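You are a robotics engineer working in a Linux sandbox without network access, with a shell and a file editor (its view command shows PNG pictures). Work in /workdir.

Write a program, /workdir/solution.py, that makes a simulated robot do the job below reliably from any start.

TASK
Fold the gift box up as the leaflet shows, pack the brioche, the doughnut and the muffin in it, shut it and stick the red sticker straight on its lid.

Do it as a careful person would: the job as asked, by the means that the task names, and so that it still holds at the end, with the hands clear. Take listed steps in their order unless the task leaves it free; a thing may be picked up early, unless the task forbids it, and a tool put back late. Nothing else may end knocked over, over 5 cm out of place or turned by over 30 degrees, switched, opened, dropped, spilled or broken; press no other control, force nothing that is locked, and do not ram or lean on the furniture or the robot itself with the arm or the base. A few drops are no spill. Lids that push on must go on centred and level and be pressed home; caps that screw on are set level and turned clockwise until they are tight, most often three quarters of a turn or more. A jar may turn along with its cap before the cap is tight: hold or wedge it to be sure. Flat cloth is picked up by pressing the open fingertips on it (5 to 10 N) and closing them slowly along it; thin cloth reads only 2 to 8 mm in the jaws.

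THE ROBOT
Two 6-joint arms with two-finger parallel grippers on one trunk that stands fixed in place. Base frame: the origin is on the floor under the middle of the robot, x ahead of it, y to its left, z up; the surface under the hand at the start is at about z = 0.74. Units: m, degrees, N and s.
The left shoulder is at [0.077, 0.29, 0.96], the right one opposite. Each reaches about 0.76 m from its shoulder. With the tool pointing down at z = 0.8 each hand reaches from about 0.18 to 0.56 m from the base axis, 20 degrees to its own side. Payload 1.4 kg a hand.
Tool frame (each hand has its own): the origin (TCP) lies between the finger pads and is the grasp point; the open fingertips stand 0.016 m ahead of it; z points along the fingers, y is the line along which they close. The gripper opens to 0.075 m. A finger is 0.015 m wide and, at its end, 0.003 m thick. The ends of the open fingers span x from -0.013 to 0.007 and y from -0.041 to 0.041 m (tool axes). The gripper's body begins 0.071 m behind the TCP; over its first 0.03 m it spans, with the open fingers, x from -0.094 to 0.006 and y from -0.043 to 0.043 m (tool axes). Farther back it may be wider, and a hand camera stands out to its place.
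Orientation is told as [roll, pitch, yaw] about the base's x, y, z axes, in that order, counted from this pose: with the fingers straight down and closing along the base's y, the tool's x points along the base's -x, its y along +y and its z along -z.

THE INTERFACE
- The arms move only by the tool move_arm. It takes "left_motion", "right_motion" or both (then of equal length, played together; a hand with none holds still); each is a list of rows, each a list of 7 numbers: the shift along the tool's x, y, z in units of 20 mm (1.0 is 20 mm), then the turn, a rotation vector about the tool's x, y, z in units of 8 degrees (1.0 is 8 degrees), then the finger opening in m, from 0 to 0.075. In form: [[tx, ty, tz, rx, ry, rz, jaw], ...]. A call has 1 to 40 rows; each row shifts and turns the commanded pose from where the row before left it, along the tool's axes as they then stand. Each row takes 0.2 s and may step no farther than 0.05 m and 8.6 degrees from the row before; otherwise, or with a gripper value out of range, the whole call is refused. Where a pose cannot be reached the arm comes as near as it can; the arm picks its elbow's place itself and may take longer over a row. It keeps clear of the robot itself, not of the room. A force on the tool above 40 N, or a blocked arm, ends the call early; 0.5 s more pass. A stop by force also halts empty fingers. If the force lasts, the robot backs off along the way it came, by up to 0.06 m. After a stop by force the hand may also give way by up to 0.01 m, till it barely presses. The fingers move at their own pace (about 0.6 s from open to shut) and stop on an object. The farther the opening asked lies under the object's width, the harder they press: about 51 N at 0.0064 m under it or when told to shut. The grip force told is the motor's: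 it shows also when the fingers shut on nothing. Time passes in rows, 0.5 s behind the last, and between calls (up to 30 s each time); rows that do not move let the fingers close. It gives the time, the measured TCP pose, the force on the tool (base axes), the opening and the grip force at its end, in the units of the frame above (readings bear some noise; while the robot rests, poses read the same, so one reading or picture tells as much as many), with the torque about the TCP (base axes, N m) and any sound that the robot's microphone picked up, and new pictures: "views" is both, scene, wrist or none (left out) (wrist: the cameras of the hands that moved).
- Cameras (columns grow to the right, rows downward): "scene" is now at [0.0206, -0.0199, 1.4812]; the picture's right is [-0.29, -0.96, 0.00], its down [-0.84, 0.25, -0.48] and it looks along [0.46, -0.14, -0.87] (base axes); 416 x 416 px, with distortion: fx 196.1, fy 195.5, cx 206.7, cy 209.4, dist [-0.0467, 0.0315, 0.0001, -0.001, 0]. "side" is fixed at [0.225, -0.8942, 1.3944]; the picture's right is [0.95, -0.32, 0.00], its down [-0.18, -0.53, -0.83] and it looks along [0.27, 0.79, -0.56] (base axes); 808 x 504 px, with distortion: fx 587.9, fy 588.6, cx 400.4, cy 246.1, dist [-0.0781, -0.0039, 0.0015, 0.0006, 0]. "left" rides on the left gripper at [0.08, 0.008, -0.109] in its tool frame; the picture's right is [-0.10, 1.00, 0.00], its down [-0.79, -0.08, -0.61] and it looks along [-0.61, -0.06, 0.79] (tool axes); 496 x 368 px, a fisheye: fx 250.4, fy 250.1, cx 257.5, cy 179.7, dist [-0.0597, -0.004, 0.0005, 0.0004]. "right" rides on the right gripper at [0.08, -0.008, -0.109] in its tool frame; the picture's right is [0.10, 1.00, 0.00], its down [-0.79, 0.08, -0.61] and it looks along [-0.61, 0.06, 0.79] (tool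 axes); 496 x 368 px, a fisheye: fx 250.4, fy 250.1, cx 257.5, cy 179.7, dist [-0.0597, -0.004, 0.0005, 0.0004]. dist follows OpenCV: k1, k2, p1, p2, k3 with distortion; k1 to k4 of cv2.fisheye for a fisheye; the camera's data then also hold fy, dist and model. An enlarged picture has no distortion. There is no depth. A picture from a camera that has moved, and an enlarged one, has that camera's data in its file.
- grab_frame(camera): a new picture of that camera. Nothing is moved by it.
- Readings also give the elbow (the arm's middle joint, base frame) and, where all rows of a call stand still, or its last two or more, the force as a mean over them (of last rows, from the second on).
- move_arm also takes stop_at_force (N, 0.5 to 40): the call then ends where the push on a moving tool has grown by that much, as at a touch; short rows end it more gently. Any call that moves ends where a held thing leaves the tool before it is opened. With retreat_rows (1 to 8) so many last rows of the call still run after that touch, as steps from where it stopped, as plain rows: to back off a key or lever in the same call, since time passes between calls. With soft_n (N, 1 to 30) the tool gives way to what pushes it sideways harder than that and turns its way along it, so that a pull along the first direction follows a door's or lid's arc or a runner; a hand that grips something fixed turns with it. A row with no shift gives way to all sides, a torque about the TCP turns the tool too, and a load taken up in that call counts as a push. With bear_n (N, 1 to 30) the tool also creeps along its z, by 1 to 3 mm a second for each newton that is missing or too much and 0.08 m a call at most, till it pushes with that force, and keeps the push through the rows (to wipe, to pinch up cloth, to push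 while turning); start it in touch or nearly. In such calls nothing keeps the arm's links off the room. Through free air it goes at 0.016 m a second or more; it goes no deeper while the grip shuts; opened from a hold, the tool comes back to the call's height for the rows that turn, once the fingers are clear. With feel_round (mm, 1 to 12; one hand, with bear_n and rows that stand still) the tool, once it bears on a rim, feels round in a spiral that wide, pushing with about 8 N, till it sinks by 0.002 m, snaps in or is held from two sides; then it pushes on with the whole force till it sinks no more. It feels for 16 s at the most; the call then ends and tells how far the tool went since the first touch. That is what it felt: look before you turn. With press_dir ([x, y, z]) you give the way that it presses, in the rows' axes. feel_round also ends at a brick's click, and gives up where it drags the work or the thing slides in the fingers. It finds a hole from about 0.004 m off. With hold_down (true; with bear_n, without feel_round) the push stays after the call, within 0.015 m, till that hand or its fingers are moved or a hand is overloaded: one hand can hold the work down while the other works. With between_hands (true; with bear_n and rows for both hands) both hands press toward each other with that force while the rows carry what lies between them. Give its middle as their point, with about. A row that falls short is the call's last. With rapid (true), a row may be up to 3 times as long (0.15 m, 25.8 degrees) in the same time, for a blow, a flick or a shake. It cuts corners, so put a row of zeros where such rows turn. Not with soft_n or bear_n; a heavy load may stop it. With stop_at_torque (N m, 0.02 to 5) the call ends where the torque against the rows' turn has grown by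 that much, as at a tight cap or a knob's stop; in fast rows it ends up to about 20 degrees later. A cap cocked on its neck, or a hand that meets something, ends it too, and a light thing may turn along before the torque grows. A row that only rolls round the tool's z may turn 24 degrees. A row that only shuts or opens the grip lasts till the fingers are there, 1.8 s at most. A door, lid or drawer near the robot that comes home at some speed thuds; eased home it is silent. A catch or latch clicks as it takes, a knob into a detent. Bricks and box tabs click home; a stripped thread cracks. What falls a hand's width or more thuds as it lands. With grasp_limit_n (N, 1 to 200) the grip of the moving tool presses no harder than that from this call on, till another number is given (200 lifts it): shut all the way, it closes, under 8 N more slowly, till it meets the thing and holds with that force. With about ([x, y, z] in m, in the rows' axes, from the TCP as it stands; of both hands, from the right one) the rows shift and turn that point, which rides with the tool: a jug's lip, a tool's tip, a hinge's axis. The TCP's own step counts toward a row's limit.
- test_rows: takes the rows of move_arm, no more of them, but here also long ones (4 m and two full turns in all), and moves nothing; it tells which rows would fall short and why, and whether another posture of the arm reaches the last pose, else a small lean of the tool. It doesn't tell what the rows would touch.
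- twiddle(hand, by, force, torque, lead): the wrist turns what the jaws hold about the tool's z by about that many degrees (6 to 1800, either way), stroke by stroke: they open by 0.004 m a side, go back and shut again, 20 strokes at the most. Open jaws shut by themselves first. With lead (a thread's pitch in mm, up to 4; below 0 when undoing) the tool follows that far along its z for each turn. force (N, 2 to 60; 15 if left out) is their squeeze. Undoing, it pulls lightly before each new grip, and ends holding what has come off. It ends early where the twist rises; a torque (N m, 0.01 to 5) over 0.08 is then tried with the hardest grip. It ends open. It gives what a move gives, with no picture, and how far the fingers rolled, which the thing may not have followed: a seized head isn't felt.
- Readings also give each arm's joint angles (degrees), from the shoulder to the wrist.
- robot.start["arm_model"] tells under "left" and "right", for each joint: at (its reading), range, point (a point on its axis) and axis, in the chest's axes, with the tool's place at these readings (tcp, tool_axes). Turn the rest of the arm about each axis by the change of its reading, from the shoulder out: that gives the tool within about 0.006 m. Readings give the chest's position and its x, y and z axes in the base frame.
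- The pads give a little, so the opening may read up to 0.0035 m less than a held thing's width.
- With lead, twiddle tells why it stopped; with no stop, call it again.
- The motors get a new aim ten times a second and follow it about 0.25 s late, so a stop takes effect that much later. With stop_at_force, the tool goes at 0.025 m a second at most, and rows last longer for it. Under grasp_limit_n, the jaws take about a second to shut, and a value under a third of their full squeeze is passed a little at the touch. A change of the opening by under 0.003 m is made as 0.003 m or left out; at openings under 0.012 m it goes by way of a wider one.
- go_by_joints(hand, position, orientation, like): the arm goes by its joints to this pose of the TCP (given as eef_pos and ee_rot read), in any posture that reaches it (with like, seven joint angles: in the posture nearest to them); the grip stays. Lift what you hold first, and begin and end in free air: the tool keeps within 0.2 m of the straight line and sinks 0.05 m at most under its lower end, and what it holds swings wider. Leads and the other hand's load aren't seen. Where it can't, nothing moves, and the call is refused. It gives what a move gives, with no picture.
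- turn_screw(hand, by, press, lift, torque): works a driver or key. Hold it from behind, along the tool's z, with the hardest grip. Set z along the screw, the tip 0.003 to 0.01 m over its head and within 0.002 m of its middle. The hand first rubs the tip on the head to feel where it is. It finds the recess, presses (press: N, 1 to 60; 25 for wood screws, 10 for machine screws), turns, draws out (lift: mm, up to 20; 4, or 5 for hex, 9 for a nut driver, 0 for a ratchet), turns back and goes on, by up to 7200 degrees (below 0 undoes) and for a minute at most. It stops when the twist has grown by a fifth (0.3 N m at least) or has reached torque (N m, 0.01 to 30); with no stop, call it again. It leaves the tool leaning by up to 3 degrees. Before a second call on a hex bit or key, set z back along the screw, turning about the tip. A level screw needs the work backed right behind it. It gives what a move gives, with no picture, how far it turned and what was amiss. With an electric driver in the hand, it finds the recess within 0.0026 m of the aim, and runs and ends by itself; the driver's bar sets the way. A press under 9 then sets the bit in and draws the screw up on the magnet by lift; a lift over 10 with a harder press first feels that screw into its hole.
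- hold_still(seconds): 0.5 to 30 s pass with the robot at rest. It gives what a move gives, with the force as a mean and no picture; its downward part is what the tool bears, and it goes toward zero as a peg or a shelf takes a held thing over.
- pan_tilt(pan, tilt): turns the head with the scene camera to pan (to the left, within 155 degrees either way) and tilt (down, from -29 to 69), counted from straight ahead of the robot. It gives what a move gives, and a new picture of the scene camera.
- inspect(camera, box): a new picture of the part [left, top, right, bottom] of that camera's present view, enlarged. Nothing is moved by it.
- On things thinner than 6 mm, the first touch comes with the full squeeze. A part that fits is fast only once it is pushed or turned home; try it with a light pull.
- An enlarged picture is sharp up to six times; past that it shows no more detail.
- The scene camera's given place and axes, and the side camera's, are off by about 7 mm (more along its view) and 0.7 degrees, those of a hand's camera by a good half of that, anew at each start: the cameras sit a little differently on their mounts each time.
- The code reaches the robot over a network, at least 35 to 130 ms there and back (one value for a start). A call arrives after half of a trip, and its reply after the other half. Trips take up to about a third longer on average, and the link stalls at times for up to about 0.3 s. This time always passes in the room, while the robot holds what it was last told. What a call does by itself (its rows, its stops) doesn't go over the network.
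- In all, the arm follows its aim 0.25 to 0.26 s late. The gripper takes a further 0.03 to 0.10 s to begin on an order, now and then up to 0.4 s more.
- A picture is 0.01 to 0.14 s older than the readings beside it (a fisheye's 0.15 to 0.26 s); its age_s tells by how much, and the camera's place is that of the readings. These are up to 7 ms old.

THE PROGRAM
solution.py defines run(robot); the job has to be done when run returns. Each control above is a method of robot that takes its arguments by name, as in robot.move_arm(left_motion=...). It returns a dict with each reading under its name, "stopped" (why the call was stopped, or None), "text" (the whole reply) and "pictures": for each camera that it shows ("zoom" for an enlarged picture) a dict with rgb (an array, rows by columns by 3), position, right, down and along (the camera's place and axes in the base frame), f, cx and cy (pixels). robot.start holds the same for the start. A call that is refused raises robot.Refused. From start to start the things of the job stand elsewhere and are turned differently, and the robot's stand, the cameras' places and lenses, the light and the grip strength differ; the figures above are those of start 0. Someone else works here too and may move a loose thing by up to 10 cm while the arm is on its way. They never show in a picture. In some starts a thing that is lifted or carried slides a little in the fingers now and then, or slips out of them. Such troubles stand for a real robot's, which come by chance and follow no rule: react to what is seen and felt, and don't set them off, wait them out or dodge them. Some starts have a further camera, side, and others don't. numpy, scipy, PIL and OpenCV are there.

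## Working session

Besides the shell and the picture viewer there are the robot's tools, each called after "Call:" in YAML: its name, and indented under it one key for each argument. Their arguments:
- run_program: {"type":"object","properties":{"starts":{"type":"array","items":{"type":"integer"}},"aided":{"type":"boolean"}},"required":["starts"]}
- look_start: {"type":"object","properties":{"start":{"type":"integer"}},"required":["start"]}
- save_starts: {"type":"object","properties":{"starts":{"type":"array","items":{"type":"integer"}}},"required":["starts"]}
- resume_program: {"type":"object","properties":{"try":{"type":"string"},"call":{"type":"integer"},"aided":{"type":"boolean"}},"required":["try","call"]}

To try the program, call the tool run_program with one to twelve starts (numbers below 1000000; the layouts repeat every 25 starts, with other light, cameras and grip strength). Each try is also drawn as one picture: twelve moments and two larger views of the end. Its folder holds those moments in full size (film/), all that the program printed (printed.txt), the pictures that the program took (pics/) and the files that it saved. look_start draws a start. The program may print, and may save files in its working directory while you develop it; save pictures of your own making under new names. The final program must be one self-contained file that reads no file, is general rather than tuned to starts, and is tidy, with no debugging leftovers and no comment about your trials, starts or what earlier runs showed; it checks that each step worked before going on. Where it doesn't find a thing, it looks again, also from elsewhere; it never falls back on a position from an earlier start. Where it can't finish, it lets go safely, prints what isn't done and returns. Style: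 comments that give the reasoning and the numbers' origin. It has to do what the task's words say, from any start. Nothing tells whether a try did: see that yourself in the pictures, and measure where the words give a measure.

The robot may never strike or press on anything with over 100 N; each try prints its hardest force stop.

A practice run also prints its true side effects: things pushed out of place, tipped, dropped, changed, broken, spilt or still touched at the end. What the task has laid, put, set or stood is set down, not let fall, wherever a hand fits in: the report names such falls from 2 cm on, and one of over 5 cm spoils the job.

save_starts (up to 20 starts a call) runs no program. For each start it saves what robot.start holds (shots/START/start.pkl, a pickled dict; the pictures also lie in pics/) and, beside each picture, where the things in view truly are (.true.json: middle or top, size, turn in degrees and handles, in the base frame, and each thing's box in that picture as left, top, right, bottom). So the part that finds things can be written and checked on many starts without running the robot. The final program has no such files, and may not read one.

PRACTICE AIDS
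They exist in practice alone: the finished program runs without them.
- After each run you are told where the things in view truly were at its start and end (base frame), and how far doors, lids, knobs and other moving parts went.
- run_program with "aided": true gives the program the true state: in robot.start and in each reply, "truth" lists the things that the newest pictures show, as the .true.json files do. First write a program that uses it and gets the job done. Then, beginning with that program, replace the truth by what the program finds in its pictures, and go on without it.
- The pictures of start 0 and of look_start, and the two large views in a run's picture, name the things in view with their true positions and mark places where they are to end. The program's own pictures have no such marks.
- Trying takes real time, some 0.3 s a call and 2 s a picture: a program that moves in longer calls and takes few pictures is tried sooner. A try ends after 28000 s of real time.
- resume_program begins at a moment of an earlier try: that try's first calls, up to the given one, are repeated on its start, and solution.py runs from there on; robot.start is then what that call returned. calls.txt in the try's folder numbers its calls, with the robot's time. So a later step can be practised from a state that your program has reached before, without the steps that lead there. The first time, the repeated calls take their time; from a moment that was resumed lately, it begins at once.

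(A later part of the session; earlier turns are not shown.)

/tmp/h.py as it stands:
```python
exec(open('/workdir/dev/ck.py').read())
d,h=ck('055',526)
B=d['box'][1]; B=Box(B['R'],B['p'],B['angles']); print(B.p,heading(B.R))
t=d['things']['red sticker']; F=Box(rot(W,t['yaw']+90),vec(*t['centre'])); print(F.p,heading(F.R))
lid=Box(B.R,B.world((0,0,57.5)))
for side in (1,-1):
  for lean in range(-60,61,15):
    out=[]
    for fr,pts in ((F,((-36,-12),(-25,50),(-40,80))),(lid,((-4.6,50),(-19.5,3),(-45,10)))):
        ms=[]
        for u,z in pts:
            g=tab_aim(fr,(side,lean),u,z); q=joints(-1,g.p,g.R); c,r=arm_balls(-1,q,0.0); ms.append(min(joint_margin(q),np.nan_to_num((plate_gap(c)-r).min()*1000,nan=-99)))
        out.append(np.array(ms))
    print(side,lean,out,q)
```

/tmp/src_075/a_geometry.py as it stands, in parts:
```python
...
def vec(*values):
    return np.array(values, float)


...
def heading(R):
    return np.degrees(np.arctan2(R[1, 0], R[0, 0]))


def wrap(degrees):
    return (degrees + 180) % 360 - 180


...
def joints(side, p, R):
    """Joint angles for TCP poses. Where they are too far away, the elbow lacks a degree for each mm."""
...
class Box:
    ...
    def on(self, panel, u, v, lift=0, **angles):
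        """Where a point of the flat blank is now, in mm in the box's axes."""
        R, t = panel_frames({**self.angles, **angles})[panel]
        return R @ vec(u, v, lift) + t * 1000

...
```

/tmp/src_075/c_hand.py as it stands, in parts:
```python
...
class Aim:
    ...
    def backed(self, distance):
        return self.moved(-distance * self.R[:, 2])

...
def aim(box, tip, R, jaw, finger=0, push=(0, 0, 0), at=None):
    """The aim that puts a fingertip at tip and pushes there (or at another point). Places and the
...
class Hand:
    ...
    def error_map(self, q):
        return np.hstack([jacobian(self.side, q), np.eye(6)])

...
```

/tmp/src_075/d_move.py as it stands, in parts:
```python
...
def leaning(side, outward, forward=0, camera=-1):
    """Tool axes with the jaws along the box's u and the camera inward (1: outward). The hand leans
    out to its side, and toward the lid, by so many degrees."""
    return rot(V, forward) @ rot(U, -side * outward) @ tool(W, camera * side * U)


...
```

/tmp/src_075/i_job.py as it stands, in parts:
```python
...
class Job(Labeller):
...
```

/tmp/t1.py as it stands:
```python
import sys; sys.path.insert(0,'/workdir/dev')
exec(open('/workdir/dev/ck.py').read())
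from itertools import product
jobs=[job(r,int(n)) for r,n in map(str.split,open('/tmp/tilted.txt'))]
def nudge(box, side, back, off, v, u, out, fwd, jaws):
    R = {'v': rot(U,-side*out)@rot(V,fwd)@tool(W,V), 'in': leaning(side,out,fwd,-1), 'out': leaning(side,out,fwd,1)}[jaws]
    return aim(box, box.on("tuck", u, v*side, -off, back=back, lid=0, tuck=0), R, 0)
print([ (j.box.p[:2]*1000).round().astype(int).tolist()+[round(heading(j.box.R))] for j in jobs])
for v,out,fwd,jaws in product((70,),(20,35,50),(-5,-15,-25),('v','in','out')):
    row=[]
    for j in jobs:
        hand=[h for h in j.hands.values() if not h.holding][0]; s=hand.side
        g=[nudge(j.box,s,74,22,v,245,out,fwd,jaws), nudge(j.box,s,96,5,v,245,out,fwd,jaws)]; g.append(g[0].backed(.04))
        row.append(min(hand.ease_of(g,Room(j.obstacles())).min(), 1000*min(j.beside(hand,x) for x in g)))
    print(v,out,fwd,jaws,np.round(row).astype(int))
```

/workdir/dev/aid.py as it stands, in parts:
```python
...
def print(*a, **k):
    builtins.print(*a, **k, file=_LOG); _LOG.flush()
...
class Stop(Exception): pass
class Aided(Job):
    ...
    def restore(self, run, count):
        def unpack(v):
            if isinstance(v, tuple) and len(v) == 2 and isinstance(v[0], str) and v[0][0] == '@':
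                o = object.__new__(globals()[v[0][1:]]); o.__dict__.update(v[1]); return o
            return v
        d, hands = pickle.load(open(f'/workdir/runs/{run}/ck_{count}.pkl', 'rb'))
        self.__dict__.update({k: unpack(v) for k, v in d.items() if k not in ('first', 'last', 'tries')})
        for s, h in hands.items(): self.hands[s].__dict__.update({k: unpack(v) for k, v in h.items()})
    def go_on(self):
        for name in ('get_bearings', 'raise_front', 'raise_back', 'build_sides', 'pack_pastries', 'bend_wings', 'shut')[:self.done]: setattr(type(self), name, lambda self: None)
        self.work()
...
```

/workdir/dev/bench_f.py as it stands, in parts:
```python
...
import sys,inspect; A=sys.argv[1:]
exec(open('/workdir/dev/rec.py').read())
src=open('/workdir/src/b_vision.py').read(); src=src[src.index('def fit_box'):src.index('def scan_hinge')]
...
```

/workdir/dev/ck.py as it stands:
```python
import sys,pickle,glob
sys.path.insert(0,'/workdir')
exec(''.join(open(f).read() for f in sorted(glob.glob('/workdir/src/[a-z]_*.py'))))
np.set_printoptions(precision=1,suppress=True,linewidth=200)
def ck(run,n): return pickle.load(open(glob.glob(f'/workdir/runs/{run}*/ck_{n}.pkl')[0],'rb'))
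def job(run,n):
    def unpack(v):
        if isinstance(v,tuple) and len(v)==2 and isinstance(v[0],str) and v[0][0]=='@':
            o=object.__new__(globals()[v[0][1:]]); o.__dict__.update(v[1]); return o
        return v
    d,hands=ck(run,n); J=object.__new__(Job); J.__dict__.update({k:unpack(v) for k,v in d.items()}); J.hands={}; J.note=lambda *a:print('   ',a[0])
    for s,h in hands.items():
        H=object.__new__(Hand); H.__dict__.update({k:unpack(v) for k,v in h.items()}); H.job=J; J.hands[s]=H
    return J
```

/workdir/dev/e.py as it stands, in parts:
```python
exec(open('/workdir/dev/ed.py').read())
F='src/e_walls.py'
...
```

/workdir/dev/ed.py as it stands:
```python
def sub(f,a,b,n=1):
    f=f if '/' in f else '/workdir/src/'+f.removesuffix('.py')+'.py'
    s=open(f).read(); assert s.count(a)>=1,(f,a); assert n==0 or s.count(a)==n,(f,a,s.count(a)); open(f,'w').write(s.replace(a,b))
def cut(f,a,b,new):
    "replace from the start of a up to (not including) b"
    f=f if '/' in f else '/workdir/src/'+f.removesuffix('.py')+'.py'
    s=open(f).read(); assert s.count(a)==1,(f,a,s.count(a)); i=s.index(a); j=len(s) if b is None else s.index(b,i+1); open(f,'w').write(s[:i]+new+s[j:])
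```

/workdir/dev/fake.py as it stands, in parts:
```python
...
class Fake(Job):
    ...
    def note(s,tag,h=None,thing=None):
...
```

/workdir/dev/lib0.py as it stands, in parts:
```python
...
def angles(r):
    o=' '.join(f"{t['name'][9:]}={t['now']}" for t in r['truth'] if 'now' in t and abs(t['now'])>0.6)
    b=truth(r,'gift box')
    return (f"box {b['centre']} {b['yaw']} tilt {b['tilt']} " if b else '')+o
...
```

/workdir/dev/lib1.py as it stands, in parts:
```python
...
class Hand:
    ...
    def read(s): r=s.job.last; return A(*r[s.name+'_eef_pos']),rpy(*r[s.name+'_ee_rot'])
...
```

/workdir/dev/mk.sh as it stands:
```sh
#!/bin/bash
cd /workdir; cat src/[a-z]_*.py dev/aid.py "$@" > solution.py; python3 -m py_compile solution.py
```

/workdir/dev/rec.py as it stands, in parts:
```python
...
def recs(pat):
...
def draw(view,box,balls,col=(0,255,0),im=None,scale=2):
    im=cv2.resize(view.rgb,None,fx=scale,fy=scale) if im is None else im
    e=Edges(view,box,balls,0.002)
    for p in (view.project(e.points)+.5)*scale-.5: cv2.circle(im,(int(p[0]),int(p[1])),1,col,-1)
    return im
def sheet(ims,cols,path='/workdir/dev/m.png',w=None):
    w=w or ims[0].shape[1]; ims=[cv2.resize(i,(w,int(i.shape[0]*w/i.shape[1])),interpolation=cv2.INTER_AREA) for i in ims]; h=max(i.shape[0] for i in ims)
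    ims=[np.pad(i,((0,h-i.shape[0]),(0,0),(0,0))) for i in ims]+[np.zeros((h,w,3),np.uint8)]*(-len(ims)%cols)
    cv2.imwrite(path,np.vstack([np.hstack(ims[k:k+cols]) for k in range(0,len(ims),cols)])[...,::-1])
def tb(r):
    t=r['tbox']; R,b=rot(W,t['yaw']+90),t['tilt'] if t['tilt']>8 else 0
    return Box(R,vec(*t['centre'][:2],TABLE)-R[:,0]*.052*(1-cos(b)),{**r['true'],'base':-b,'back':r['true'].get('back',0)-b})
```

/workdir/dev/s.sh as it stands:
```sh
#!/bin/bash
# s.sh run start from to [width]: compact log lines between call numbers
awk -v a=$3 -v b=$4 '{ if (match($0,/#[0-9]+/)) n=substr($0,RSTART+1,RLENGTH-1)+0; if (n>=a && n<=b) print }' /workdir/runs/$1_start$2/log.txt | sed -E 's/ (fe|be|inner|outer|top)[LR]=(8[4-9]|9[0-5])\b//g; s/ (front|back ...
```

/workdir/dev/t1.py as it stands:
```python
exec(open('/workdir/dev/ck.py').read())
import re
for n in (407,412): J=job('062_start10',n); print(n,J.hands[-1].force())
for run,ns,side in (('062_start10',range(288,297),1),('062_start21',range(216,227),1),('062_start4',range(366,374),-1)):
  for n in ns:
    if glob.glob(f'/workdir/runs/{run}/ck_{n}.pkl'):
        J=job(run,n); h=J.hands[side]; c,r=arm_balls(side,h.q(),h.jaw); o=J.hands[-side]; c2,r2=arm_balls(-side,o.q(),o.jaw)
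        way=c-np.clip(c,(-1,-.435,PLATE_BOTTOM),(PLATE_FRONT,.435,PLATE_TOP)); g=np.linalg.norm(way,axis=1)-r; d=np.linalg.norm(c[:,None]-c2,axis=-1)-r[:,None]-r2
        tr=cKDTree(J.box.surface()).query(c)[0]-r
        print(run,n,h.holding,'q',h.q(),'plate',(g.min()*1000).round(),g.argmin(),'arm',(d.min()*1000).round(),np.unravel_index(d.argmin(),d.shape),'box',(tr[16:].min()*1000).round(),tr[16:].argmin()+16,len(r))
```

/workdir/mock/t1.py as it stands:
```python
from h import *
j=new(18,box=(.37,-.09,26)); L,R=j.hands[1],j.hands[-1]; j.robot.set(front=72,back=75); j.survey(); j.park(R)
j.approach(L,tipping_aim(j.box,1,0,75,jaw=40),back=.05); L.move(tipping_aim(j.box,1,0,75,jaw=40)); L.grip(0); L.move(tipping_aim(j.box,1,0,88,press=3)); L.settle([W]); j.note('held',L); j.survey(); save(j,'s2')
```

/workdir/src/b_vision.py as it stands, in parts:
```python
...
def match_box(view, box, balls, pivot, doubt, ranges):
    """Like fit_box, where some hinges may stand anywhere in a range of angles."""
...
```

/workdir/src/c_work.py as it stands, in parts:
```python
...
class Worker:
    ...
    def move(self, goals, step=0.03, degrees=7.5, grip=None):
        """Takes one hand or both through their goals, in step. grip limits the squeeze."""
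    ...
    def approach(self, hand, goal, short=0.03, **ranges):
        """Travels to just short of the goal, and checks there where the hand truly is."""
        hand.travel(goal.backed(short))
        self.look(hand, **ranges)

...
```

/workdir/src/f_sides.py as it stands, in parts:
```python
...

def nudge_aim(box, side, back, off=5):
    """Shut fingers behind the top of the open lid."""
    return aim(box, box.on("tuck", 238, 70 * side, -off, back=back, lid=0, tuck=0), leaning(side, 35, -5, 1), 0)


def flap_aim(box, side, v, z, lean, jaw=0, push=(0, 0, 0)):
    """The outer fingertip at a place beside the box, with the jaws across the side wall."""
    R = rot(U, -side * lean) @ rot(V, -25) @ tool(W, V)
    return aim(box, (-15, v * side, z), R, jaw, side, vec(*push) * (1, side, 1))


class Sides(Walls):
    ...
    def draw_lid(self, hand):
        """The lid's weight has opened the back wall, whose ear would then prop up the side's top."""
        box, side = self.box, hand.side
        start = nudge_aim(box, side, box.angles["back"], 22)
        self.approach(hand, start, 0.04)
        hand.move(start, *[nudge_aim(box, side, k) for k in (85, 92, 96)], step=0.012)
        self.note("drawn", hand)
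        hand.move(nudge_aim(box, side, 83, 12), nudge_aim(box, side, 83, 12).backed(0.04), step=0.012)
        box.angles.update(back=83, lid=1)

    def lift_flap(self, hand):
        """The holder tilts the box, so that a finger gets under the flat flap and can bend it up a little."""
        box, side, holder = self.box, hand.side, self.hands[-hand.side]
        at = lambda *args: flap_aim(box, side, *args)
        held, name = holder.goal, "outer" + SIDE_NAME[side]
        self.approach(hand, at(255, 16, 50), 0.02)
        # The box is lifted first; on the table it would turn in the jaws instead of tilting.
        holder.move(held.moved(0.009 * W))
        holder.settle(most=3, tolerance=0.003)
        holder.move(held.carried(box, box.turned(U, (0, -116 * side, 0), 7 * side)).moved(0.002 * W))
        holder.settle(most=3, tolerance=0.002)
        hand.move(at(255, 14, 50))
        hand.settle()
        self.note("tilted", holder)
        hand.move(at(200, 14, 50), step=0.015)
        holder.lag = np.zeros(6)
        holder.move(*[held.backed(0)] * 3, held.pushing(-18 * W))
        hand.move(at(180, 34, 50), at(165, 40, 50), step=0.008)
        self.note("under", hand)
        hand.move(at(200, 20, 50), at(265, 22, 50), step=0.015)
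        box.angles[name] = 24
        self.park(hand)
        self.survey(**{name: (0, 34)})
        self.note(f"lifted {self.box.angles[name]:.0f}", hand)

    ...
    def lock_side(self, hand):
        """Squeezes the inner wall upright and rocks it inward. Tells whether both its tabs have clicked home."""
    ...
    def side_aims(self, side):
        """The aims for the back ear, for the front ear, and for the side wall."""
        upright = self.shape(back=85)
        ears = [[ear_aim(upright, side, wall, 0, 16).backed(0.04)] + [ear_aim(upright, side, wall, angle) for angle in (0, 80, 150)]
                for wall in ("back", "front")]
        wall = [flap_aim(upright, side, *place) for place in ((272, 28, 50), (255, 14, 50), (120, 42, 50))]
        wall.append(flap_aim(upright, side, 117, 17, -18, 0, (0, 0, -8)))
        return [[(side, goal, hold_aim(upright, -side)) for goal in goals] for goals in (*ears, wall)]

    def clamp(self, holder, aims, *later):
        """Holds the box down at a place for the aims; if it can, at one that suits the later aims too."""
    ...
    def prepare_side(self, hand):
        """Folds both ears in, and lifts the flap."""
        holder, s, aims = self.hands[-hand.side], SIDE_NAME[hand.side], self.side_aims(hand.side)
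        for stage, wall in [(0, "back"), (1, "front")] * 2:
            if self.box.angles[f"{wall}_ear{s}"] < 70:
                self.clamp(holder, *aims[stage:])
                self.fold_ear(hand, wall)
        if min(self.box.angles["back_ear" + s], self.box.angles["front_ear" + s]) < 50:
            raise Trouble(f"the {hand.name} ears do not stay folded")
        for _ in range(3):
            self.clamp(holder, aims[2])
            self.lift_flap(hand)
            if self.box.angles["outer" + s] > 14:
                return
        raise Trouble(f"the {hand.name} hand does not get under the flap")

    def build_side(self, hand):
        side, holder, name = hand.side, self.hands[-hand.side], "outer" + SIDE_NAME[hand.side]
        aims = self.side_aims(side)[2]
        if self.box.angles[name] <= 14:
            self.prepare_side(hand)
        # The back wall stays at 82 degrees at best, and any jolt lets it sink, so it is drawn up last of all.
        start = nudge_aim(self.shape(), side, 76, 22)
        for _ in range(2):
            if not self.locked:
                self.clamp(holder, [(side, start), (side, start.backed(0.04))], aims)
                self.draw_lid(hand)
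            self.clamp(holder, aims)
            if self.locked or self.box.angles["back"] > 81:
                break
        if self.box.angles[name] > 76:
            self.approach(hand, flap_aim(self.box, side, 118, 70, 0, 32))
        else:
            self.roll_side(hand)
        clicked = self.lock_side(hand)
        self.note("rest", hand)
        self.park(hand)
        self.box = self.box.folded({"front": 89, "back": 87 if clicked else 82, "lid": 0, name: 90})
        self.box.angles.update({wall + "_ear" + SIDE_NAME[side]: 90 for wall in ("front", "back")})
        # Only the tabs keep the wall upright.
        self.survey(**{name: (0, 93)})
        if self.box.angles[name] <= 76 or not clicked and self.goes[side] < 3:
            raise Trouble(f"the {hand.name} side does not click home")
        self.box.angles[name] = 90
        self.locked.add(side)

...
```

```bash
cd /workdir; python3 - <<'E'
s=open('/tmp/t1.py').read()
s=s.replace('''return aim(box, box.on("tuck", u, v*side, -off, back=back, lid=0, tuck=0), R, 0)''','''return aim(box, box.on("tuck", 260, v*side, -off, back=back, lid=0, tuck=0)+14*R[:,2], R, 40, side if jaws=='out' else -side)''')
s=s.replace("product((70,),(20,35,50),(-5,-15,-25),('v','in','out'))","product((70,40),(15,25,35),(-30,-38),('in','out'))").replace("74,22,v","74,12,v").replace("96,5,v","95,1,v")
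open('/tmp/t1.py','w').write(s)
E
python3 /tmp/t1.py | tail -n +2
```

```text
70 15 -30 in [14 29 35 30 32 35 26 23 32 37 40 31 25 -9 36 30]
70 15 -30 out [  9  46  40  42  35  41  20  21  40  39  36  45  47 -10  36  45]
70 15 -38 in [32 29 35 30 32 35 26 32 32 37 40 31 25 31 36 30]
70 15 -38 out [38 46 40 42 40 41 42 39 40 39 36 44 47 32 36 44]
70 25 -30 in [  7  32  39  33  30  39  28  18  35  41  45  35  28 -14  38  34]
70 25 -30 out [16 41 35 39 36 35 28 26 37 33 29 40 43  0 32 40]
70 25 -38 in [34 32 38 33 34 39 29 34 35 40 44 34 28 25 39 34]
70 25 -38 out [35 41 35 38 36 35 41 36 36 33 30 39 43 35 32 40]
70 35 -30 in [-11  36  43  36  23  43  26   6  38  46  46  39  31 -22  30  37]
70 35 -30 out [18 36 29 35 32 29 32 27 33 27 22 34 40  3 27 35]
70 35 -38 in [26 36 43 36 37 43 31 31 37 43 43 38 30 13 42 37]
70 35 -38 out [32 36 29 34 32 29 38 33 32 27 22 34 40 33 28 35]
40 15 -30 in [12 23 30 26 28 30 22 22 28 32 36 25 21 -9 33 25]
40 15 -30 out [ -8  50  44  45  31  45   9  15  43  43  40  49  46 -15  39  48]
40 15 -38 in [29 24 30 26 29 30 23 29 28 32 35 26 22 29 33 25]
40 15 -38 out [34 48 44 44 42 43 37 40 43 42 39 46 50 28 38 48]
40 25 -30 in [  8  28  34  29  31  34  25  19  31  37  40  30  24 -12  36  29]
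40 25 -30 out [11 46 40 42 35 40 23 23 40 38 35 44 47 -9 35 44]
40 25 -38 in [32 28 34 29 31 34 25 31 31 36 39 30 24 26 36 29]
40 25 -38 out [38 45 39 41 39 40 43 39 40 38 35 43 46 32 35 44]
40 35 -30 in [ -8  31  38  32  27  38  26  11  34  40  44  34  27 -19  35  33]
40 35 -30 out [16 41 34 38 36 35 29 26 36 33 28 39 43  1 31 40]
40 35 -38 in [28 31 38 32 34 38 27 33 34 40 44 33 27 17 38 33]
40 35 -38 out [35 41 34 38 36 35 41 36 36 32 28 39 43 34 31 39]
```

```bash
cd /workdir; python3 - <<'E'
exec(open('dev/ed.py').read())
cut('f_sides','def nudge_aim','def flap_aim','''def hook_aim(box, side, back, off=0):
    """The rear finger hooked 16 mm over the top edge of the open lid. Leaning so far back, the hand reaches it anywhere."""
    R = leaning(side, 20, -38, 1)
    edge = box.on("tuck", 260, 70 * side, back=back, lid=0, tuck=0)
    return aim(box, edge + R @ vec(0, off * side, 16), R, 50, side)


''')
cut('f_sides','        start = nudge_aim(box','    def lift_flap','''        at = lambda *args: hook_aim(box, side, *args)
        self.approach(hand, at(box.angles["back"], 18), 0.04, back=(50, 95))
        hand.move(at(box.angles["back"], 18), at(85), at(93), step=0.012)
        self.note("drawn", hand)
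        hand.move(at(82, 18), at(82, 18).backed(0.04), step=0.012)
        box.angles.update(back=82, lid=1)
        self.note("let", hand)

''')
sub('f_sides','at(165, 40, 50), step','at(152, 40, 50), step')
sub('f_sides','''        wall.append(flap_aim(upright, side, 117, 17, -18, 0, (0, 0, -8)))
''','''        wall += [flap_aim(upright, side, 117, 17, -18, 0, (0, 0, -8)), hook_aim(upright, side, 74, 18), hook_aim(upright, side, 93)]
''')
cut('f_sides','        # The back wall stays at 82','        if self.box.angles[name] > 76:','''        self.clamp(holder, aims)
        if not self.locked:
            self.draw_lid(hand)
''')
sub('f_sides','''whose ear would then prop up the side's top."""''','''whose ear would then prop up the side's top.
        The wall stays at 82 degrees at best and any jolt lets it sink, so this comes last of all."""''')
E
cat > dev/x1.py <<'E'
def experiment(j, L, R):
    j.restore('075_start8', 231); j.last, j.tries = 3, 2
    lock = j.lock_side
    def once(h): lock(h); j.note('rest', h); raise Stop()
    j.lock_side = once
    j.go_on()
E
dev/mk.sh dev/x1.py; sed -i 's/^exec(open(.\/workdir\/dev\/ck.py.).read())/&/' /tmp/t1.py
```

```text
(no output)
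```

Call:
resume_program:
  try: "075_start8"
  call: 231
  aided: true

```text
start 8: the program ran to its end; ended at 384 s after 0 calls; force stops 0; side effects: gift box front is still touched; picture: runs/081_start8/film.png
truly, at the start (base frame, m): gift box middle [0.447, -0.003, 0.741], turned -161.0 degrees; brioche middle [0.295, 0.245, 0.757]; gift box inside top [0.449, -0.007, 0.742], turned -161.0 degrees; doughnut middle [0.386, 0.246, 0.758]; muffin middle [0.475, 0.242, 0.758]; red sticker middle [0.474, -0.385, 0.815], turned -127.0 degrees; gift box front wall middle [0.421, 0.072, 0.741], turned to 0.0 degrees (shut 90.0, open 0.0); label feeder middle [0.512, -0.414, 0.777], turned -127.0 degrees; cocoa bun packet middle [0.355, -0.69, 0.819], turned -90.0 degrees; gift box left front ear middle [0.55, 0.115, 0.741], turned to -0.0 degrees (shut 90.0, open 0.0); gift box right front ear middle [0.293, 0.027, 0.741], turned to -0.0 degrees (shut 90.0, open 0.0); sugared bun packet middle [0.445, -0.69, 0.819], turned -85.0 degrees; gift box right lid wing middle [0.378, -0.196, 0.741], turned to 0.0 degrees (shut 90.0, open 0.0); green label clip middle [0.26, -0.745, 0.777], turned -90.0 degrees; gift box left outer wall middle [0.583, 0.044, 0.741], turned to 0.0 degrees (shut 90.0, open 0.0); gift box right outer wall middle [0.311, -0.05, 0.741], turned to 0.0 degrees (shut 90.0, open 0.0)
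truly, at the end (base frame, m): gift box middle [0.408, -0.075, 0.741], turned -89.0 degrees; brioche middle [0.295, 0.245, 0.757]; gift box inside top [0.412, -0.075, 0.742], turned -89.0 degrees; doughnut middle [0.386, 0.246, 0.758]; muffin middle [0.475, 0.242, 0.758]; red sticker middle [0.474, -0.385, 0.815], turned -127.0 degrees; gift box front wall middle [0.355, -0.076, 0.77], turned to 86.2 degrees (shut 90.0, open 0.0); gift box right front ear middle [0.357, -0.212, 0.768], turned to -0.0 degrees (shut 90.0, open 0.0); gift box right outer wall middle [0.411, -0.219, 0.741], turned to 0.3 degrees (shut 90.0, open 0.0); gift box back wall middle [0.468, -0.074, 0.768], turned to 74.1 degrees (shut 90.0, open 0.0); gift box right wall top middle [0.411, -0.25, 0.742], turned to -0.0 degrees (shut 90.0, open 0.0); gift box right back ear middle [0.47, -0.211, 0.766], turned to 0.1 degrees (shut 90.0, open 0.0); gift box lid middle [0.491, -0.074, 0.844], turned to -0.8 degrees (shut 90.0, open 0.0); gift box right inner wall middle [0.412, -0.28, 0.742], turned to -0.0 degrees (shut 90.0, open 0.0); gift box right lid wing middle [0.493, -0.202, 0.845], turned to 1.3 degrees (shut 90.0, open 0.0); gift box left front ear middle [0.376, 0.037, 0.77], turned to 89.7 degrees (shut 90.0, open 0.0)
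truly, parts that move: gift box front wall turns from 90 (shut) to 0 (open) degrees: 0 at the start, 0 to 86.2 on the way, 86.2 at the end; gift box left front ear turns from 90 (shut) to 0 (open) degrees: -0 at the start, -0 to 89.7 on the way, 89.7 at the end; gift box right front ear turns from 90 (shut) to 0 (open) degrees: -0 at the start, -0 to -0 on the way, -0 at the end; gift box right lid wing turns from 90 (shut) to 0 (open) degrees: 0 at the start, 0 to 1.3 on the way, 1.3 at the end; gift box left outer wall turns from 90 (shut) to 0 (open) degrees: 0 at the start, 0 to 0 on the way, 0 at the end; gift box right outer wall turns from 90 (shut) to 0 (open) degrees: 0 at the start, 0 to 0.3 on the way, 0.3 at the end; gift box back wall turns from 90 (shut) to 0 (open) degrees: 74.1 at the start, 74.1 to 74.1 on the way, 74.1 at the end; gift box right wall top turns from 90 (shut) to 0 (open) degrees: -0 at the start, -0 to -0 on the way, -0 at the end
```

```bash
cd /workdir; dev/s.sh 081 8 232 999 150 | sed -E 's/ box\[[^]]*\] -?[0-9]+//; s/ F\[[^]]*\]//'; grep -E 'drawn| let ' runs/081_start8/log.txt
```

```text
(no output)
```

```bash
cd /workdir; cat runs/081_start8/log.txt | cut -c1-250
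```

```text
CRASH check:2521 < note_step:2503 < work:2417 < go_on:2532 < experiment:2544 AttributeError: Can't get local object 'experiment.<locals>.once'
== END #231 384s real 0s front=86 back=74 feL=90 beL=84
```

```bash
cd /workdir; cat > dev/x1.py <<'E'
def experiment(j, L, R):
    j.restore('075_start8', 231); j.last, j.tries = 3, 2
    def once(self, h): Job.lock_side(self, h); j.note('rest', h); raise Stop()
    Aided.lock_side = once
    j.go_on()
E
dev/mk.sh dev/x1.py
```

```text
(no output)
```

Call:
resume_program:
  try: "075_start8"
  call: 231
  aided: true

```text
start 8: the program ran to its end; ended at 461 s after 48 calls; force stops 0; side effects: gift box front is still touched; picture: runs/082_start8/film.png
truly, at the start (base frame, m): gift box middle [0.447, -0.003, 0.741], turned -161.0 degrees; brioche middle [0.295, 0.245, 0.757]; gift box inside top [0.449, -0.007, 0.742], turned -161.0 degrees; doughnut middle [0.386, 0.246, 0.758]; muffin middle [0.475, 0.242, 0.758]; red sticker middle [0.474, -0.385, 0.815], turned -127.0 degrees; gift box front wall middle [0.421, 0.072, 0.741], turned to 0.0 degrees (shut 90.0, open 0.0); label feeder middle [0.512, -0.414, 0.777], turned -127.0 degrees; cocoa bun packet middle [0.355, -0.69, 0.819], turned -90.0 degrees; gift box left front ear middle [0.55, 0.115, 0.741], turned to -0.0 degrees (shut 90.0, open 0.0); gift box right front ear middle [0.293, 0.027, 0.741], turned to -0.0 degrees (shut 90.0, open 0.0); sugared bun packet middle [0.445, -0.69, 0.819], turned -85.0 degrees; gift box right lid wing middle [0.378, -0.196, 0.741], turned to 0.0 degrees (shut 90.0, open 0.0); green label clip middle [0.26, -0.745, 0.777], turned -90.0 degrees; gift box left outer wall middle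 [0.583, 0.044, 0.741], turned to 0.0 degrees (shut 90.0, open 0.0); gift box right outer wall middle [0.311, -0.05, 0.741], turned to 0.0 degrees (shut 90.0, open 0.0)
truly, at the end (base frame, m): gift box middle [0.509, -0.042, 0.741], turned -105.0 degrees; brioche middle [0.295, 0.245, 0.757]; gift box inside top [0.513, -0.043, 0.742], turned -105.0 degrees; doughnut middle [0.386, 0.246, 0.758]; muffin middle [0.475, 0.242, 0.758]; red sticker middle [0.474, -0.385, 0.815], turned -127.0 degrees; gift box left wall top middle [0.538, 0.068, 0.797], turned to 89.1 degrees (shut 90.0, open 0.0); gift box front wall middle [0.458, -0.028, 0.769], turned to 87.2 degrees (shut 90.0, open 0.0); gift box left inner wall middle [0.537, 0.066, 0.77], turned to 91.3 degrees (shut 90.0, open 0.0); gift box left outer wall middle [0.539, 0.07, 0.769], turned to 89.5 degrees (shut 90.0, open 0.0); gift box left front ear middle [0.508, 0.076, 0.768], turned to 89.4 degrees (shut 90.0, open 0.0); gift box left lid wing middle [0.597, 0.068, 0.849], turned to 1.3 degrees (shut 90.0, open 0.0); gift box right front ear middle [0.423, -0.16, 0.767], turned to -0.1 degrees (shut 90.0, open 0.0); gift box left back ear middle [0.568, 0.06, 0.769], turned to 89.4 degrees (shut 90.0, open 0.0); gift box right outer wall middle [0.473, -0.181, 0.741], turned to 0.7 degrees (shut 90.0, open 0.0); gift box back wall middle [0.561, -0.055, 0.769], turned to 86.6 degrees (shut 90.0, open 0.0)
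truly, parts that move: gift box front wall turns from 90 (shut) to 0 (open) degrees: 0 at the start, 0 to 88 on the way, 87.2 at the end; gift box left front ear turns from 90 (shut) to 0 (open) degrees: -0 at the start, -0 to 105.2 on the way, 89.4 at the end; gift box right front ear turns from 90 (shut) to 0 (open) degrees: -0 at the start, -0.1 to -0 on the way, -0.1 at the end; gift box right lid wing turns from 90 (shut) to 0 (open) degrees: 0 at the start, 0 to 1.3 on the way, 1.3 at the end; gift box left outer wall turns from 90 (shut) to 0 (open) degrees: 0 at the start, 0 to 90.9 on the way, 89.5 at the end; gift box right outer wall turns from 90 (shut) to 0 (open) degrees: 0 at the start, 0 to 2.1 on the way, 0.7 at the end; gift box back wall turns from 90 (shut) to 0 (open) degrees: 74.1 at the start, 74.1 to 90.9 on the way, 86.6 at the end; gift box right wall top turns from 90 (shut) to 0 (open) degrees: -0 at the start, -0 to 2.9 on the way, 1.2 at the end
```

```bash
cd /workdir; dev/s.sh 082 8 232 999 150 | sed -E 's/ box\[[^]]*\] -?[0-9]+//; s/ F\[[^]]*\]//'; grep -E 'drawn| let ' runs/082_start8/log.txt
```

```text
233 station [510. -40.] -15 cost 6.8 free 6.8 
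235 carried [510. -40.] -15 err[0 1 -1] w=1.1 front=87 back=74
244 tilted err[0 -1 1] w=1.1 t6 front=87 back=74 topR=3
247 under err[3 11 -2] w=0.0 front=87 back=74 innerL=10 outerL=34 topL=15
250 lifted 16 err[2 1 -2] w=0.0 front=87 back=74 innerL=4 outerL=13 topL=7
250 station [506.4 -44.9] -15 cost 0.5 free 0.5 
255 drawn err[3 2 0] w=49.9 front=87 innerL=4 outerL=13 topL=7
256 let err[3 1 -3] w=49.9 front=87 back=82 innerL=4 outerL=13 topL=7
261 up err[0 2 -9] w=47.5 front=87 back=81 innerL=4 outerL=83 topL=9
266 over err[0 -2 -2] w=38.7 front=87 back=83 innerL=40
269 squeezed err[5 7 6] w=5.7 front=87 back=84 innerL=108 topL=72
270 rocked 0 63 err[5 3 -1] w=5.7 front=87 back=84 innerL=108 topL=72
271 rocked -5 45 err[4 1 -1] w=5.9 front=87 back=84 innerL=106 topL=74
272 rocked -10 27 err[4 2 -1] w=7.5 front=87 back=84 innerL=103 topL=78
273 rocked -15 10 err[4 3 -1] w=10.3 front=87 back=84
 click, click']
274 rocked -20 -7 err[4 4 0] w=13.4 front=87 back=84
279 rest err[0 10 -5] w=25.7 front=87 back=87
== END #279 461s real 174s front=87 back=87
#255 420s drawn err[3 2 0] w=49.9 F[2 0 0] box[0 0 1] 1 t0 front=87 back=91 feL=90 beL=84 innerL=4 outerL=13 topL=7
#256 423s let err[3 1 -3] w=49.9 F[2 0 0] box[0 0 1] 1 t0 front=87 back=82 feL=90 beL=84 innerL=4 outerL=13 topL=7
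```

```bash
cd /workdir; python3 - <<'E'
exec(open('dev/ed.py').read())
sub('f_sides','at(152, 40, 50), step','at(172, 38, 50, 18), step')
sub('f_sides','if self.box.angles["outer" + s] > 14:','if self.box.angles["outer" + s] > 10:')
sub('f_sides','if self.box.angles[name] <= 14:','if self.box.angles[name] <= 10:')
E
dev/s.sh 075 5 0 999 170 | head -70; sed -n '/def station/,/^$/p;/def make_room/,/^$/p;/def best_side/,/^$/p;/def handiest/,/^$/p;/^def press_aim/,/^$/p' src/d_move.py
```

```text
== #0 0s real 0s STEP 0 find the things try 0
 edge 0.180(0.15) left 0.410(0.40) sticker off[-9 7 1] -0
15 mount left [-2.9 1.7 7.1] [-0. 0. 0.] 
#16 look left share 0.88 d [-8 18 -2] [1 2 2] sd [1.1 0.7 1.2] 
20 mount right [-9.3 1.7 3.9] [ 0.1 0. -0.3] 
#21 look right share 0.90 d [-6 -12 -5] [-3 3 -3] sd [1.3 0.6 1.3] 
== #22 22s real 25s STEP 1 raise the front wall try 0
#23 survey share 0.98 sd [0.3 0.4 2. ] moved [0 0 0] off[-9 5] 0.5 front=1(0)
24 station [330. 40.] -60 cost 9.8 free 8.4 
24 spots [[-9.0, 203.0], [164.0, -130.0]] 11 
37 slid err[-3 5 1] w=0.0 F[-4 -1 6] box[-3 -31 1] 13 
#39 survey share 0.51 sd [0.5 0.3 2.5] moved [-28 -10 0] off[-5 6] -0.6 
42 station [330. 40.] -60 cost 7.7 free 7.7 
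42 spots [[-83.0, 133.0], [164.0, 119.0]] 12 
50 slid err[4 10 4] w=0.0 F[-1 -2 4] box[7 1 1] 2 
52 station [331. 33.6] -59 cost 3.1 free 3.1 
62 high 2.7 
63 high 2.1 
65 shut err[1 -3 -3] w=70.2 F[-3 -1 24] box[-1 1 1] 0 
66 rolled err[9 -4 -8] w=40.8 F[3 -2 18] box[-2 0 1] 0 
77 high 1.8 
78 high 1.3 
80 shut err[1 -3 -3] w=71.4 F[-2 -1 24] box[0 0 1] 0 
81 rolled err[8 -2 -7] w=47.8 F[0 0 21] box[-1 0 1] 0 
89 high 2.8 
90 high 2.0 
92 shut err[1 -5 -1] w=70.2 F[-5 -1 25] box[0 0 1] 0 
93 rolled err[6 -2 -4] w=49.1 F[1 0 22] box[-1 0 1] 0 
95 station [354. 80.] -68 cost 6.8 free 6.8 
95 spots [[-82.0, 132.0], [166.0, 123.0]] 14 
106 slid err[-2 10 4] w=0.0 F[-1 -4 9] box[6 9 1] 0 
108 station [362. 78.3] -67 cost 2.3 free 2.3 
118 high -0.4 
118 high -0.4 
119 shut err[2 -5 -5] w=73.8 F[-2 1 25] box[-1 0 1] -0 
120 rolled err[4 -9 -5] w=70.2 F[-1 0 23] box[-1 0 1] -0 front=28
#124 look right share 0.67 d [-2 -18 -10] [-1 2 0] sd [1.5 0.9 1.7] 
#130 look right share 0.81 d [2 12 10] [0 -1 0] sd [0.9 0.9 2.2] 
132 high 1.9 
133 high 1.0 
135 shut err[0 0 -4] w=56.2 F[-4 1 22] box[-1 0 1] -0 front=7
136 rolled err[0 -3 -5] w=55.5 F[-4 2 16] box[-1 0 1] -0 front=31
#140 look right share 0.65 d [-6 -20 -14] [-1 2 -1] sd [1.2 0.9 1.4] 
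Trying to raise the front wall: the right hand cannot reach.
 at joints_for:780 < rows_to:812 < move:1026 < move:821 < lift_front:1694 < raise_front:1740 front=7
== #148 218s real 304s STEP 1 raise the front wall try 1
150 station [342. 40.] -60 cost 7.3 free 7.3 
150 spots [[-2.0, 202.0], [166.0, -130.0]] 18 
#156 look right share 0.38 d [11 34 2] [0 0 -1] sd [0.6 0.7 2.1] 
Trying to raise the front wall: the right camera does not find the box in its place.
 at look:1190 < approach:1206 < slide:1672 < slide_to:1687 < raise_front:1737 front=7
== #168 245s real 336s STEP 1 raise the front wall try 2
170 station [330. 40.] -60 cost 6.8 free 6.8 
170 spots [[-2.0, 202.0], [166.0, -130.0]] 13 
#175 look right share 0.36 d [11 32 -3] [1 -1 -3] sd [0.6 0.8 2.3] 
Trying to raise the front wall: the right camera does not find the box in its place.
 at look:1190 < approach:1206 < slide:1672 < slide_to:1687 < raise_front:1737 front=7
== #187 272s real 365s STEP 1 raise the front wall try 3
== END #187 272s real 365s front=7
def press_aim(side, tip, towards, lean, push):
    """Shut fingers that push at a point of the table. They lean to the shoulder as it lies from towards."""
    R = tool(W + lean * unit(vec(0.06, 0.3 * side, TABLE) - towards), rot(W, 20 * side) @ V)
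    lever = R @ fingertip(0, 0)
    return Aim(tip - lever, R, 0, np.r_[push, np.cross(lever, push)])

    def station(self, shape, aims, pastries=True):
        return find_station(self.box, shape, aims, self.hands, self.obstacles() if pastries else self.fixed, self.edge)

    def best_side(self, shape, aims):
        """The side whose hand does a step best, given the step's aims for a side."""
        return min(self.hands, key=lambda side: self.station(shape, aims(side), False)[1])

    def handiest(self, goals):
        """The hand that reaches its goals best where the box stands now."""
        room = Room(self.obstacles())
        return max(self.hands.values(), key=lambda hand: hand.ease_of(goals(hand.side), room).min())

    def make_room(self, shape, aims):
        """The best place for the box, once the pastries that are in the way have been put aside."""
        target, cost = self.station(shape, aims)
        best, least = self.station(shape, aims, False)
        if np.isinf(least):
            raise Trouble("there is no place on the table where the hands reach all that they must")
        # Moving pastries is only worth it for some 10 degrees or mm of margin.
        target = best if cost > least + 6 else target
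        self.note(f"station {target.p[:2] * 1000} {heading(target.R):.0f} cost {cost:.1f} free {least:.1f}")
        swept = [place.p + footprint(shape) @ place.R.T for place in route(self.box, target, shape, self.fixed)]
        tree = cKDTree(np.vstack(swept)[:, :2])
        goals = [(side, goal.carried(ORIGIN, target)) for side, goal, *_ in aims]
        arms = [arm_balls(side, joints(side, goal.p, goal.R), goal.jaw) for side, goal in goals]
        centres, radii = np.vstack([centres for centres, _ in arms]), np.hstack([radii for _, radii in arms])
```

```bash
cd /workdir; cat dev/rec.py; sed -n '/^def match_box/,/^def search_box/p' src/b_vision.py
```

```text
exec(open('/workdir/dev/ck.py').read())
def recs(pat):
    for d in sorted(glob.glob(f'/workdir/runs/{pat}*')):
        try: f=open(d+'/recs.pkl','rb')
        except FileNotFoundError: continue
        while True:
            try: r=pickle.load(f)
            except EOFError: break
            r['data']['rgb']=cv2.imdecode(np.frombuffer(r['data']['png'],np.uint8),1)
            v=View(r['data']); v.p,v.R=r['p'],r['R']; r['view']=v; r['run']=d.split('/')[-1]; r['box']=Box(*r['box']); yield r
def draw(view,box,balls,col=(0,255,0),im=None,scale=2):
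    im=cv2.resize(view.rgb,None,fx=scale,fy=scale) if im is None else im
    e=Edges(view,box,balls,0.002)
    for p in (view.project(e.points)+.5)*scale-.5: cv2.circle(im,(int(p[0]),int(p[1])),1,col,-1)
    return im
def sheet(ims,cols,path='/workdir/dev/m.png',w=None):
    w=w or ims[0].shape[1]; ims=[cv2.resize(i,(w,int(i.shape[0]*w/i.shape[1])),interpolation=cv2.INTER_AREA) for i in ims]; h=max(i.shape[0] for i in ims)
    ims=[np.pad(i,((0,h-i.shape[0]),(0,0),(0,0))) for i in ims]+[np.zeros((h,w,3),np.uint8)]*(-len(ims)%cols)
    cv2.imwrite(path,np.vstack([np.hstack(ims[k:k+cols]) for k in range(0,len(ims),cols)])[...,::-1])
def tb(r):
    t=r['tbox']; R,b=rot(W,t['yaw']+90),t['tilt'] if t['tilt']>8 else 0
    return Box(R,vec(*t['centre'][:2],TABLE)-R[:,0]*.052*(1-cos(b)),{**r['true'],'base':-b,'back':r['true'].get('back',0)-b})
def match_box(view, box, balls, pivot, doubt, ranges):
    """Like fit_box, where some hinges may stand anywhere in a range of angles."""
    spreads = {name: 10 if name in ranges else 0.5 if name == "base" else 2 for name in HINGES}
    best = fit_box(view, box, balls, pivot, doubt, spreads)
    # If that fails, the fit starts anew from far out along each main axis of the doubt.
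    scale = vec(1, 1, 1, 0.15, 0.15, 0.15)
    values, axes = np.linalg.eigh(doubt * np.outer(scale, scale))
    for start in [np.zeros(6)] + [k * np.sqrt(values[n]) * axes[:, n] / scale for n in (5, 4, 3) for k in (2, -2)]:
        if best[3] < 0.5:
            fit = fit_box(view, box, balls, pivot, doubt, spreads, start, (0.03, 0.02, 0.012, 0.007, 0.004, 0.0025))
            best = max(best, fit, key=lambda fit: fit[3])
    scanned = best[0]
    for name, (low, high) in ranges.items():
        scanned = scan_hinge(view, scanned, balls, name, low, high)
    if any(abs(scanned.angles[name] - best[0].angles[name]) > 4 for name in ranges):
        box = box.folded({name: scanned.angles[name] for name in ranges})
        return fit_box(view, box, balls, pivot, doubt, spreads, best[1])
    return best


def search_box(view, shapes, balls, turns, half):
```

```bash
cd /workdir; cat > /tmp/t2.py <<'E'
exec(open('/workdir/dev/rec.py').read())
ims=[]
for r in recs('075_start5'):
    if r['kind']=='right' and r['count'] in (111,112,113,114,115,116,124,127,128,129,130,140,156) or r['kind']=='left' and r['count']<62 and r['count']>55:
        im=draw(r['view'],r['box'],r['balls'],scale=1); cv2.putText(im,f"{r['kind']} {r['count']}",(5,20),0,.7,(255,255,0),2); ims.append(im)
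sheet(ims,3,w=430)
E
python3 /tmp/t2.py
```

```text
(no output)
```

View /workdir/dev/m.png

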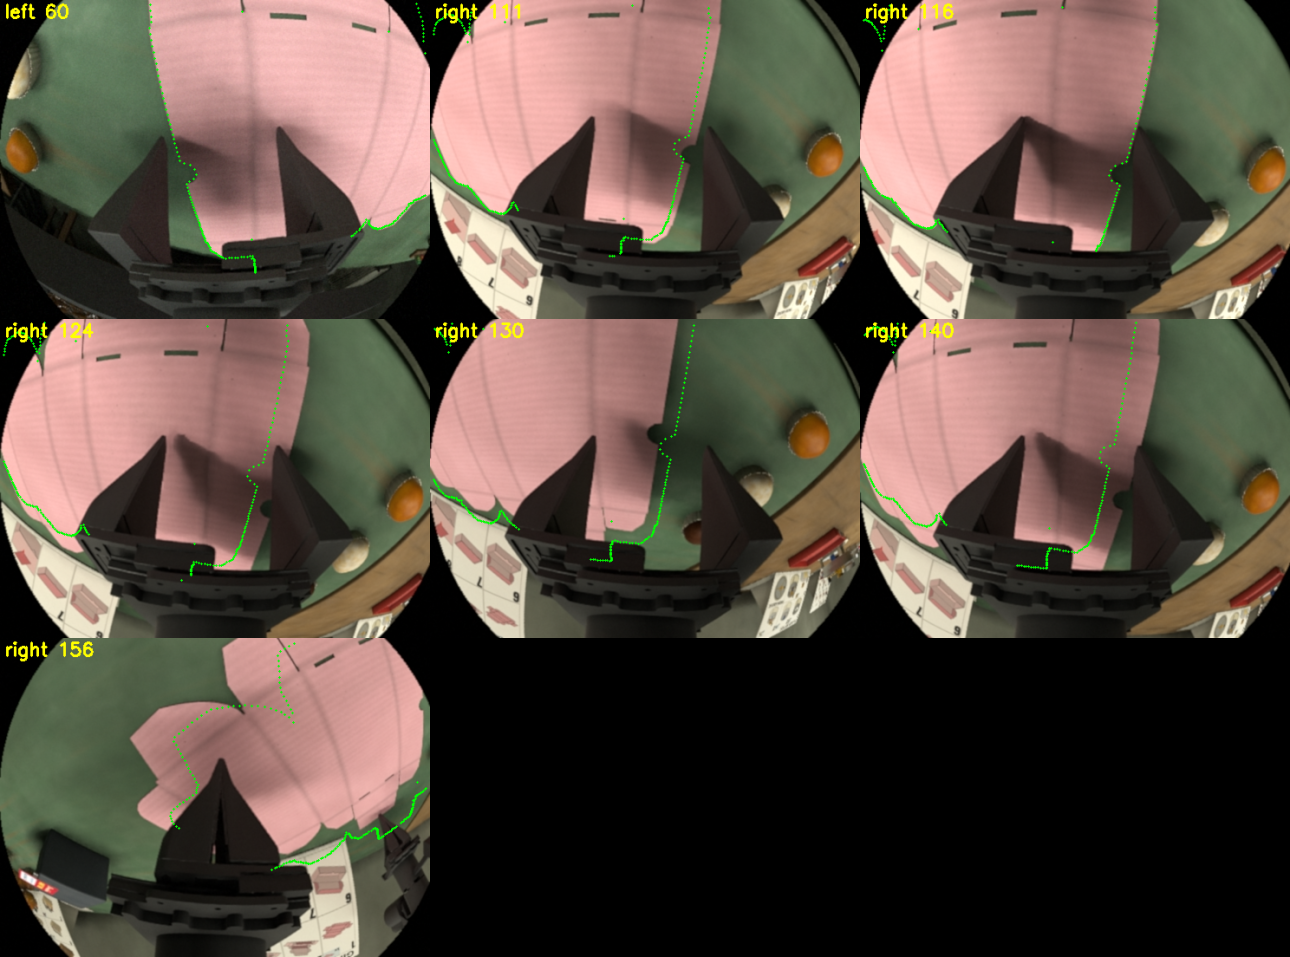

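```bash
cd /workdir; cat > /tmp/t3.py <<'E'
exec(open('/workdir/dev/rec.py').read())
import re,time
for d in sorted(glob.glob('/workdir/runs/07[25]_*')+glob.glob('/workdir/runs/069_*')):
    L=open(d+'/log.txt').read()
    bad={int(m[1]):m[0] for m in re.finditer(r'#(\d+) +look (\w+) share (0\.[0-4]\d) d (\[[^]]*\])',L)}
    if not bad: continue
    for r in recs(d.split('/')[-1]+'/../'+d.split('/')[-1]):
        if r['run']!=d.split('/')[-1] or r['kind'] not in('left','right') or r['count'] not in bad: continue
        side=1 if r['kind']=='left' else -1
        n=max(int(f.split('_')[-1][:-4]) for f in glob.glob(d+'/ck_*') if int(f.split('_')[-1][:-4])<=r['count'])
        j=job(d.split('/')[-1]+'/../'+d.split('/')[-1],n); h=j.hands[side]
        Rt=r['view'].R@np.linalg.inv(np.c_[[.1*-side,1,0],[-.79,-.08*side,-.61],[-.61,-.06*side,.79]])
        u,_,vt=np.linalg.svd(Rt); q=joints(side,r['tcp'],u@vt); H=h.error_map(q)
        doubt=h.doubt+np.diag(np.r_[[0.02] * 3, [0.03] * 3, [0.01] * 3, [0.012] * 3]**2); t=time.time()
        box,twist,after,share=match_box(r['view'],r['box'],r['balls'],r['tcp'],H@doubt@H.T,r['ranges'])
        T=tb(r); print(r['run'],bad[r['count']],'->',f'{share:.2f}',np.round(-twist[:3]*1000), 'box off',np.round((r['box'].p-T.p)[:2]*1000),round(wrap(heading(r['box'].R)-heading(T.R))),f'{time.time()-t:.1f}s')
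E
python3 /tmp/t3.py
```

```text
069_start23 #85   look left share 0.08 d [-14 -4 -7] -> 0.14 [ 21. -49.  11.] box off [ 47. -73.] 6 0.5s
069_start23 #131   look left share 0.11 d [-11 -11 7] -> 0.15 [-12.  15. -30.] box off [-82. -18.] 59 0.5s
069_start9 #46   look left share 0.30 d [3 -35 -19] -> 0.45 [-10. -41. -18.] box off [ -55. -113.] 20 0.4s
072_start23 #288   look left share 0.00 d [0 0 0] -> 0.01 [-29.   2. -31.] box off [ 55. 278.] 46 0.5s
075_start11 #712   look right share 0.46 d [-3 2 2] -> 0.52 [-3.  3.  2.] box off [-7.  4.] 1 0.1s
075_start15 #184   look right share 0.38 d [2 -4 -2] -> 0.71 [-0. -5. -2.] box off [-6. 13.] 1 0.1s
075_start3 #239   look right share 0.42 d [-8 0 -9] -> 0.45 [-10.  -2.  -7.] box off [ 1. 11.] -2 0.5s
075_start3 #527   look left share 0.04 d [-5 1 -3] -> 0.19 [  5.  40. -21.] box off [-48. 140.] -7 0.6s
075_start5 #156   look right share 0.38 d [11 34 2] -> 0.85 [ 8. 34. 11.] box off [-9.  6.] 0 0.2s
075_start5 #175   look right share 0.36 d [11 32 -3] -> 0.87 [ 8. 34. 11.] box off [-9.  6.] 0 0.2s
```

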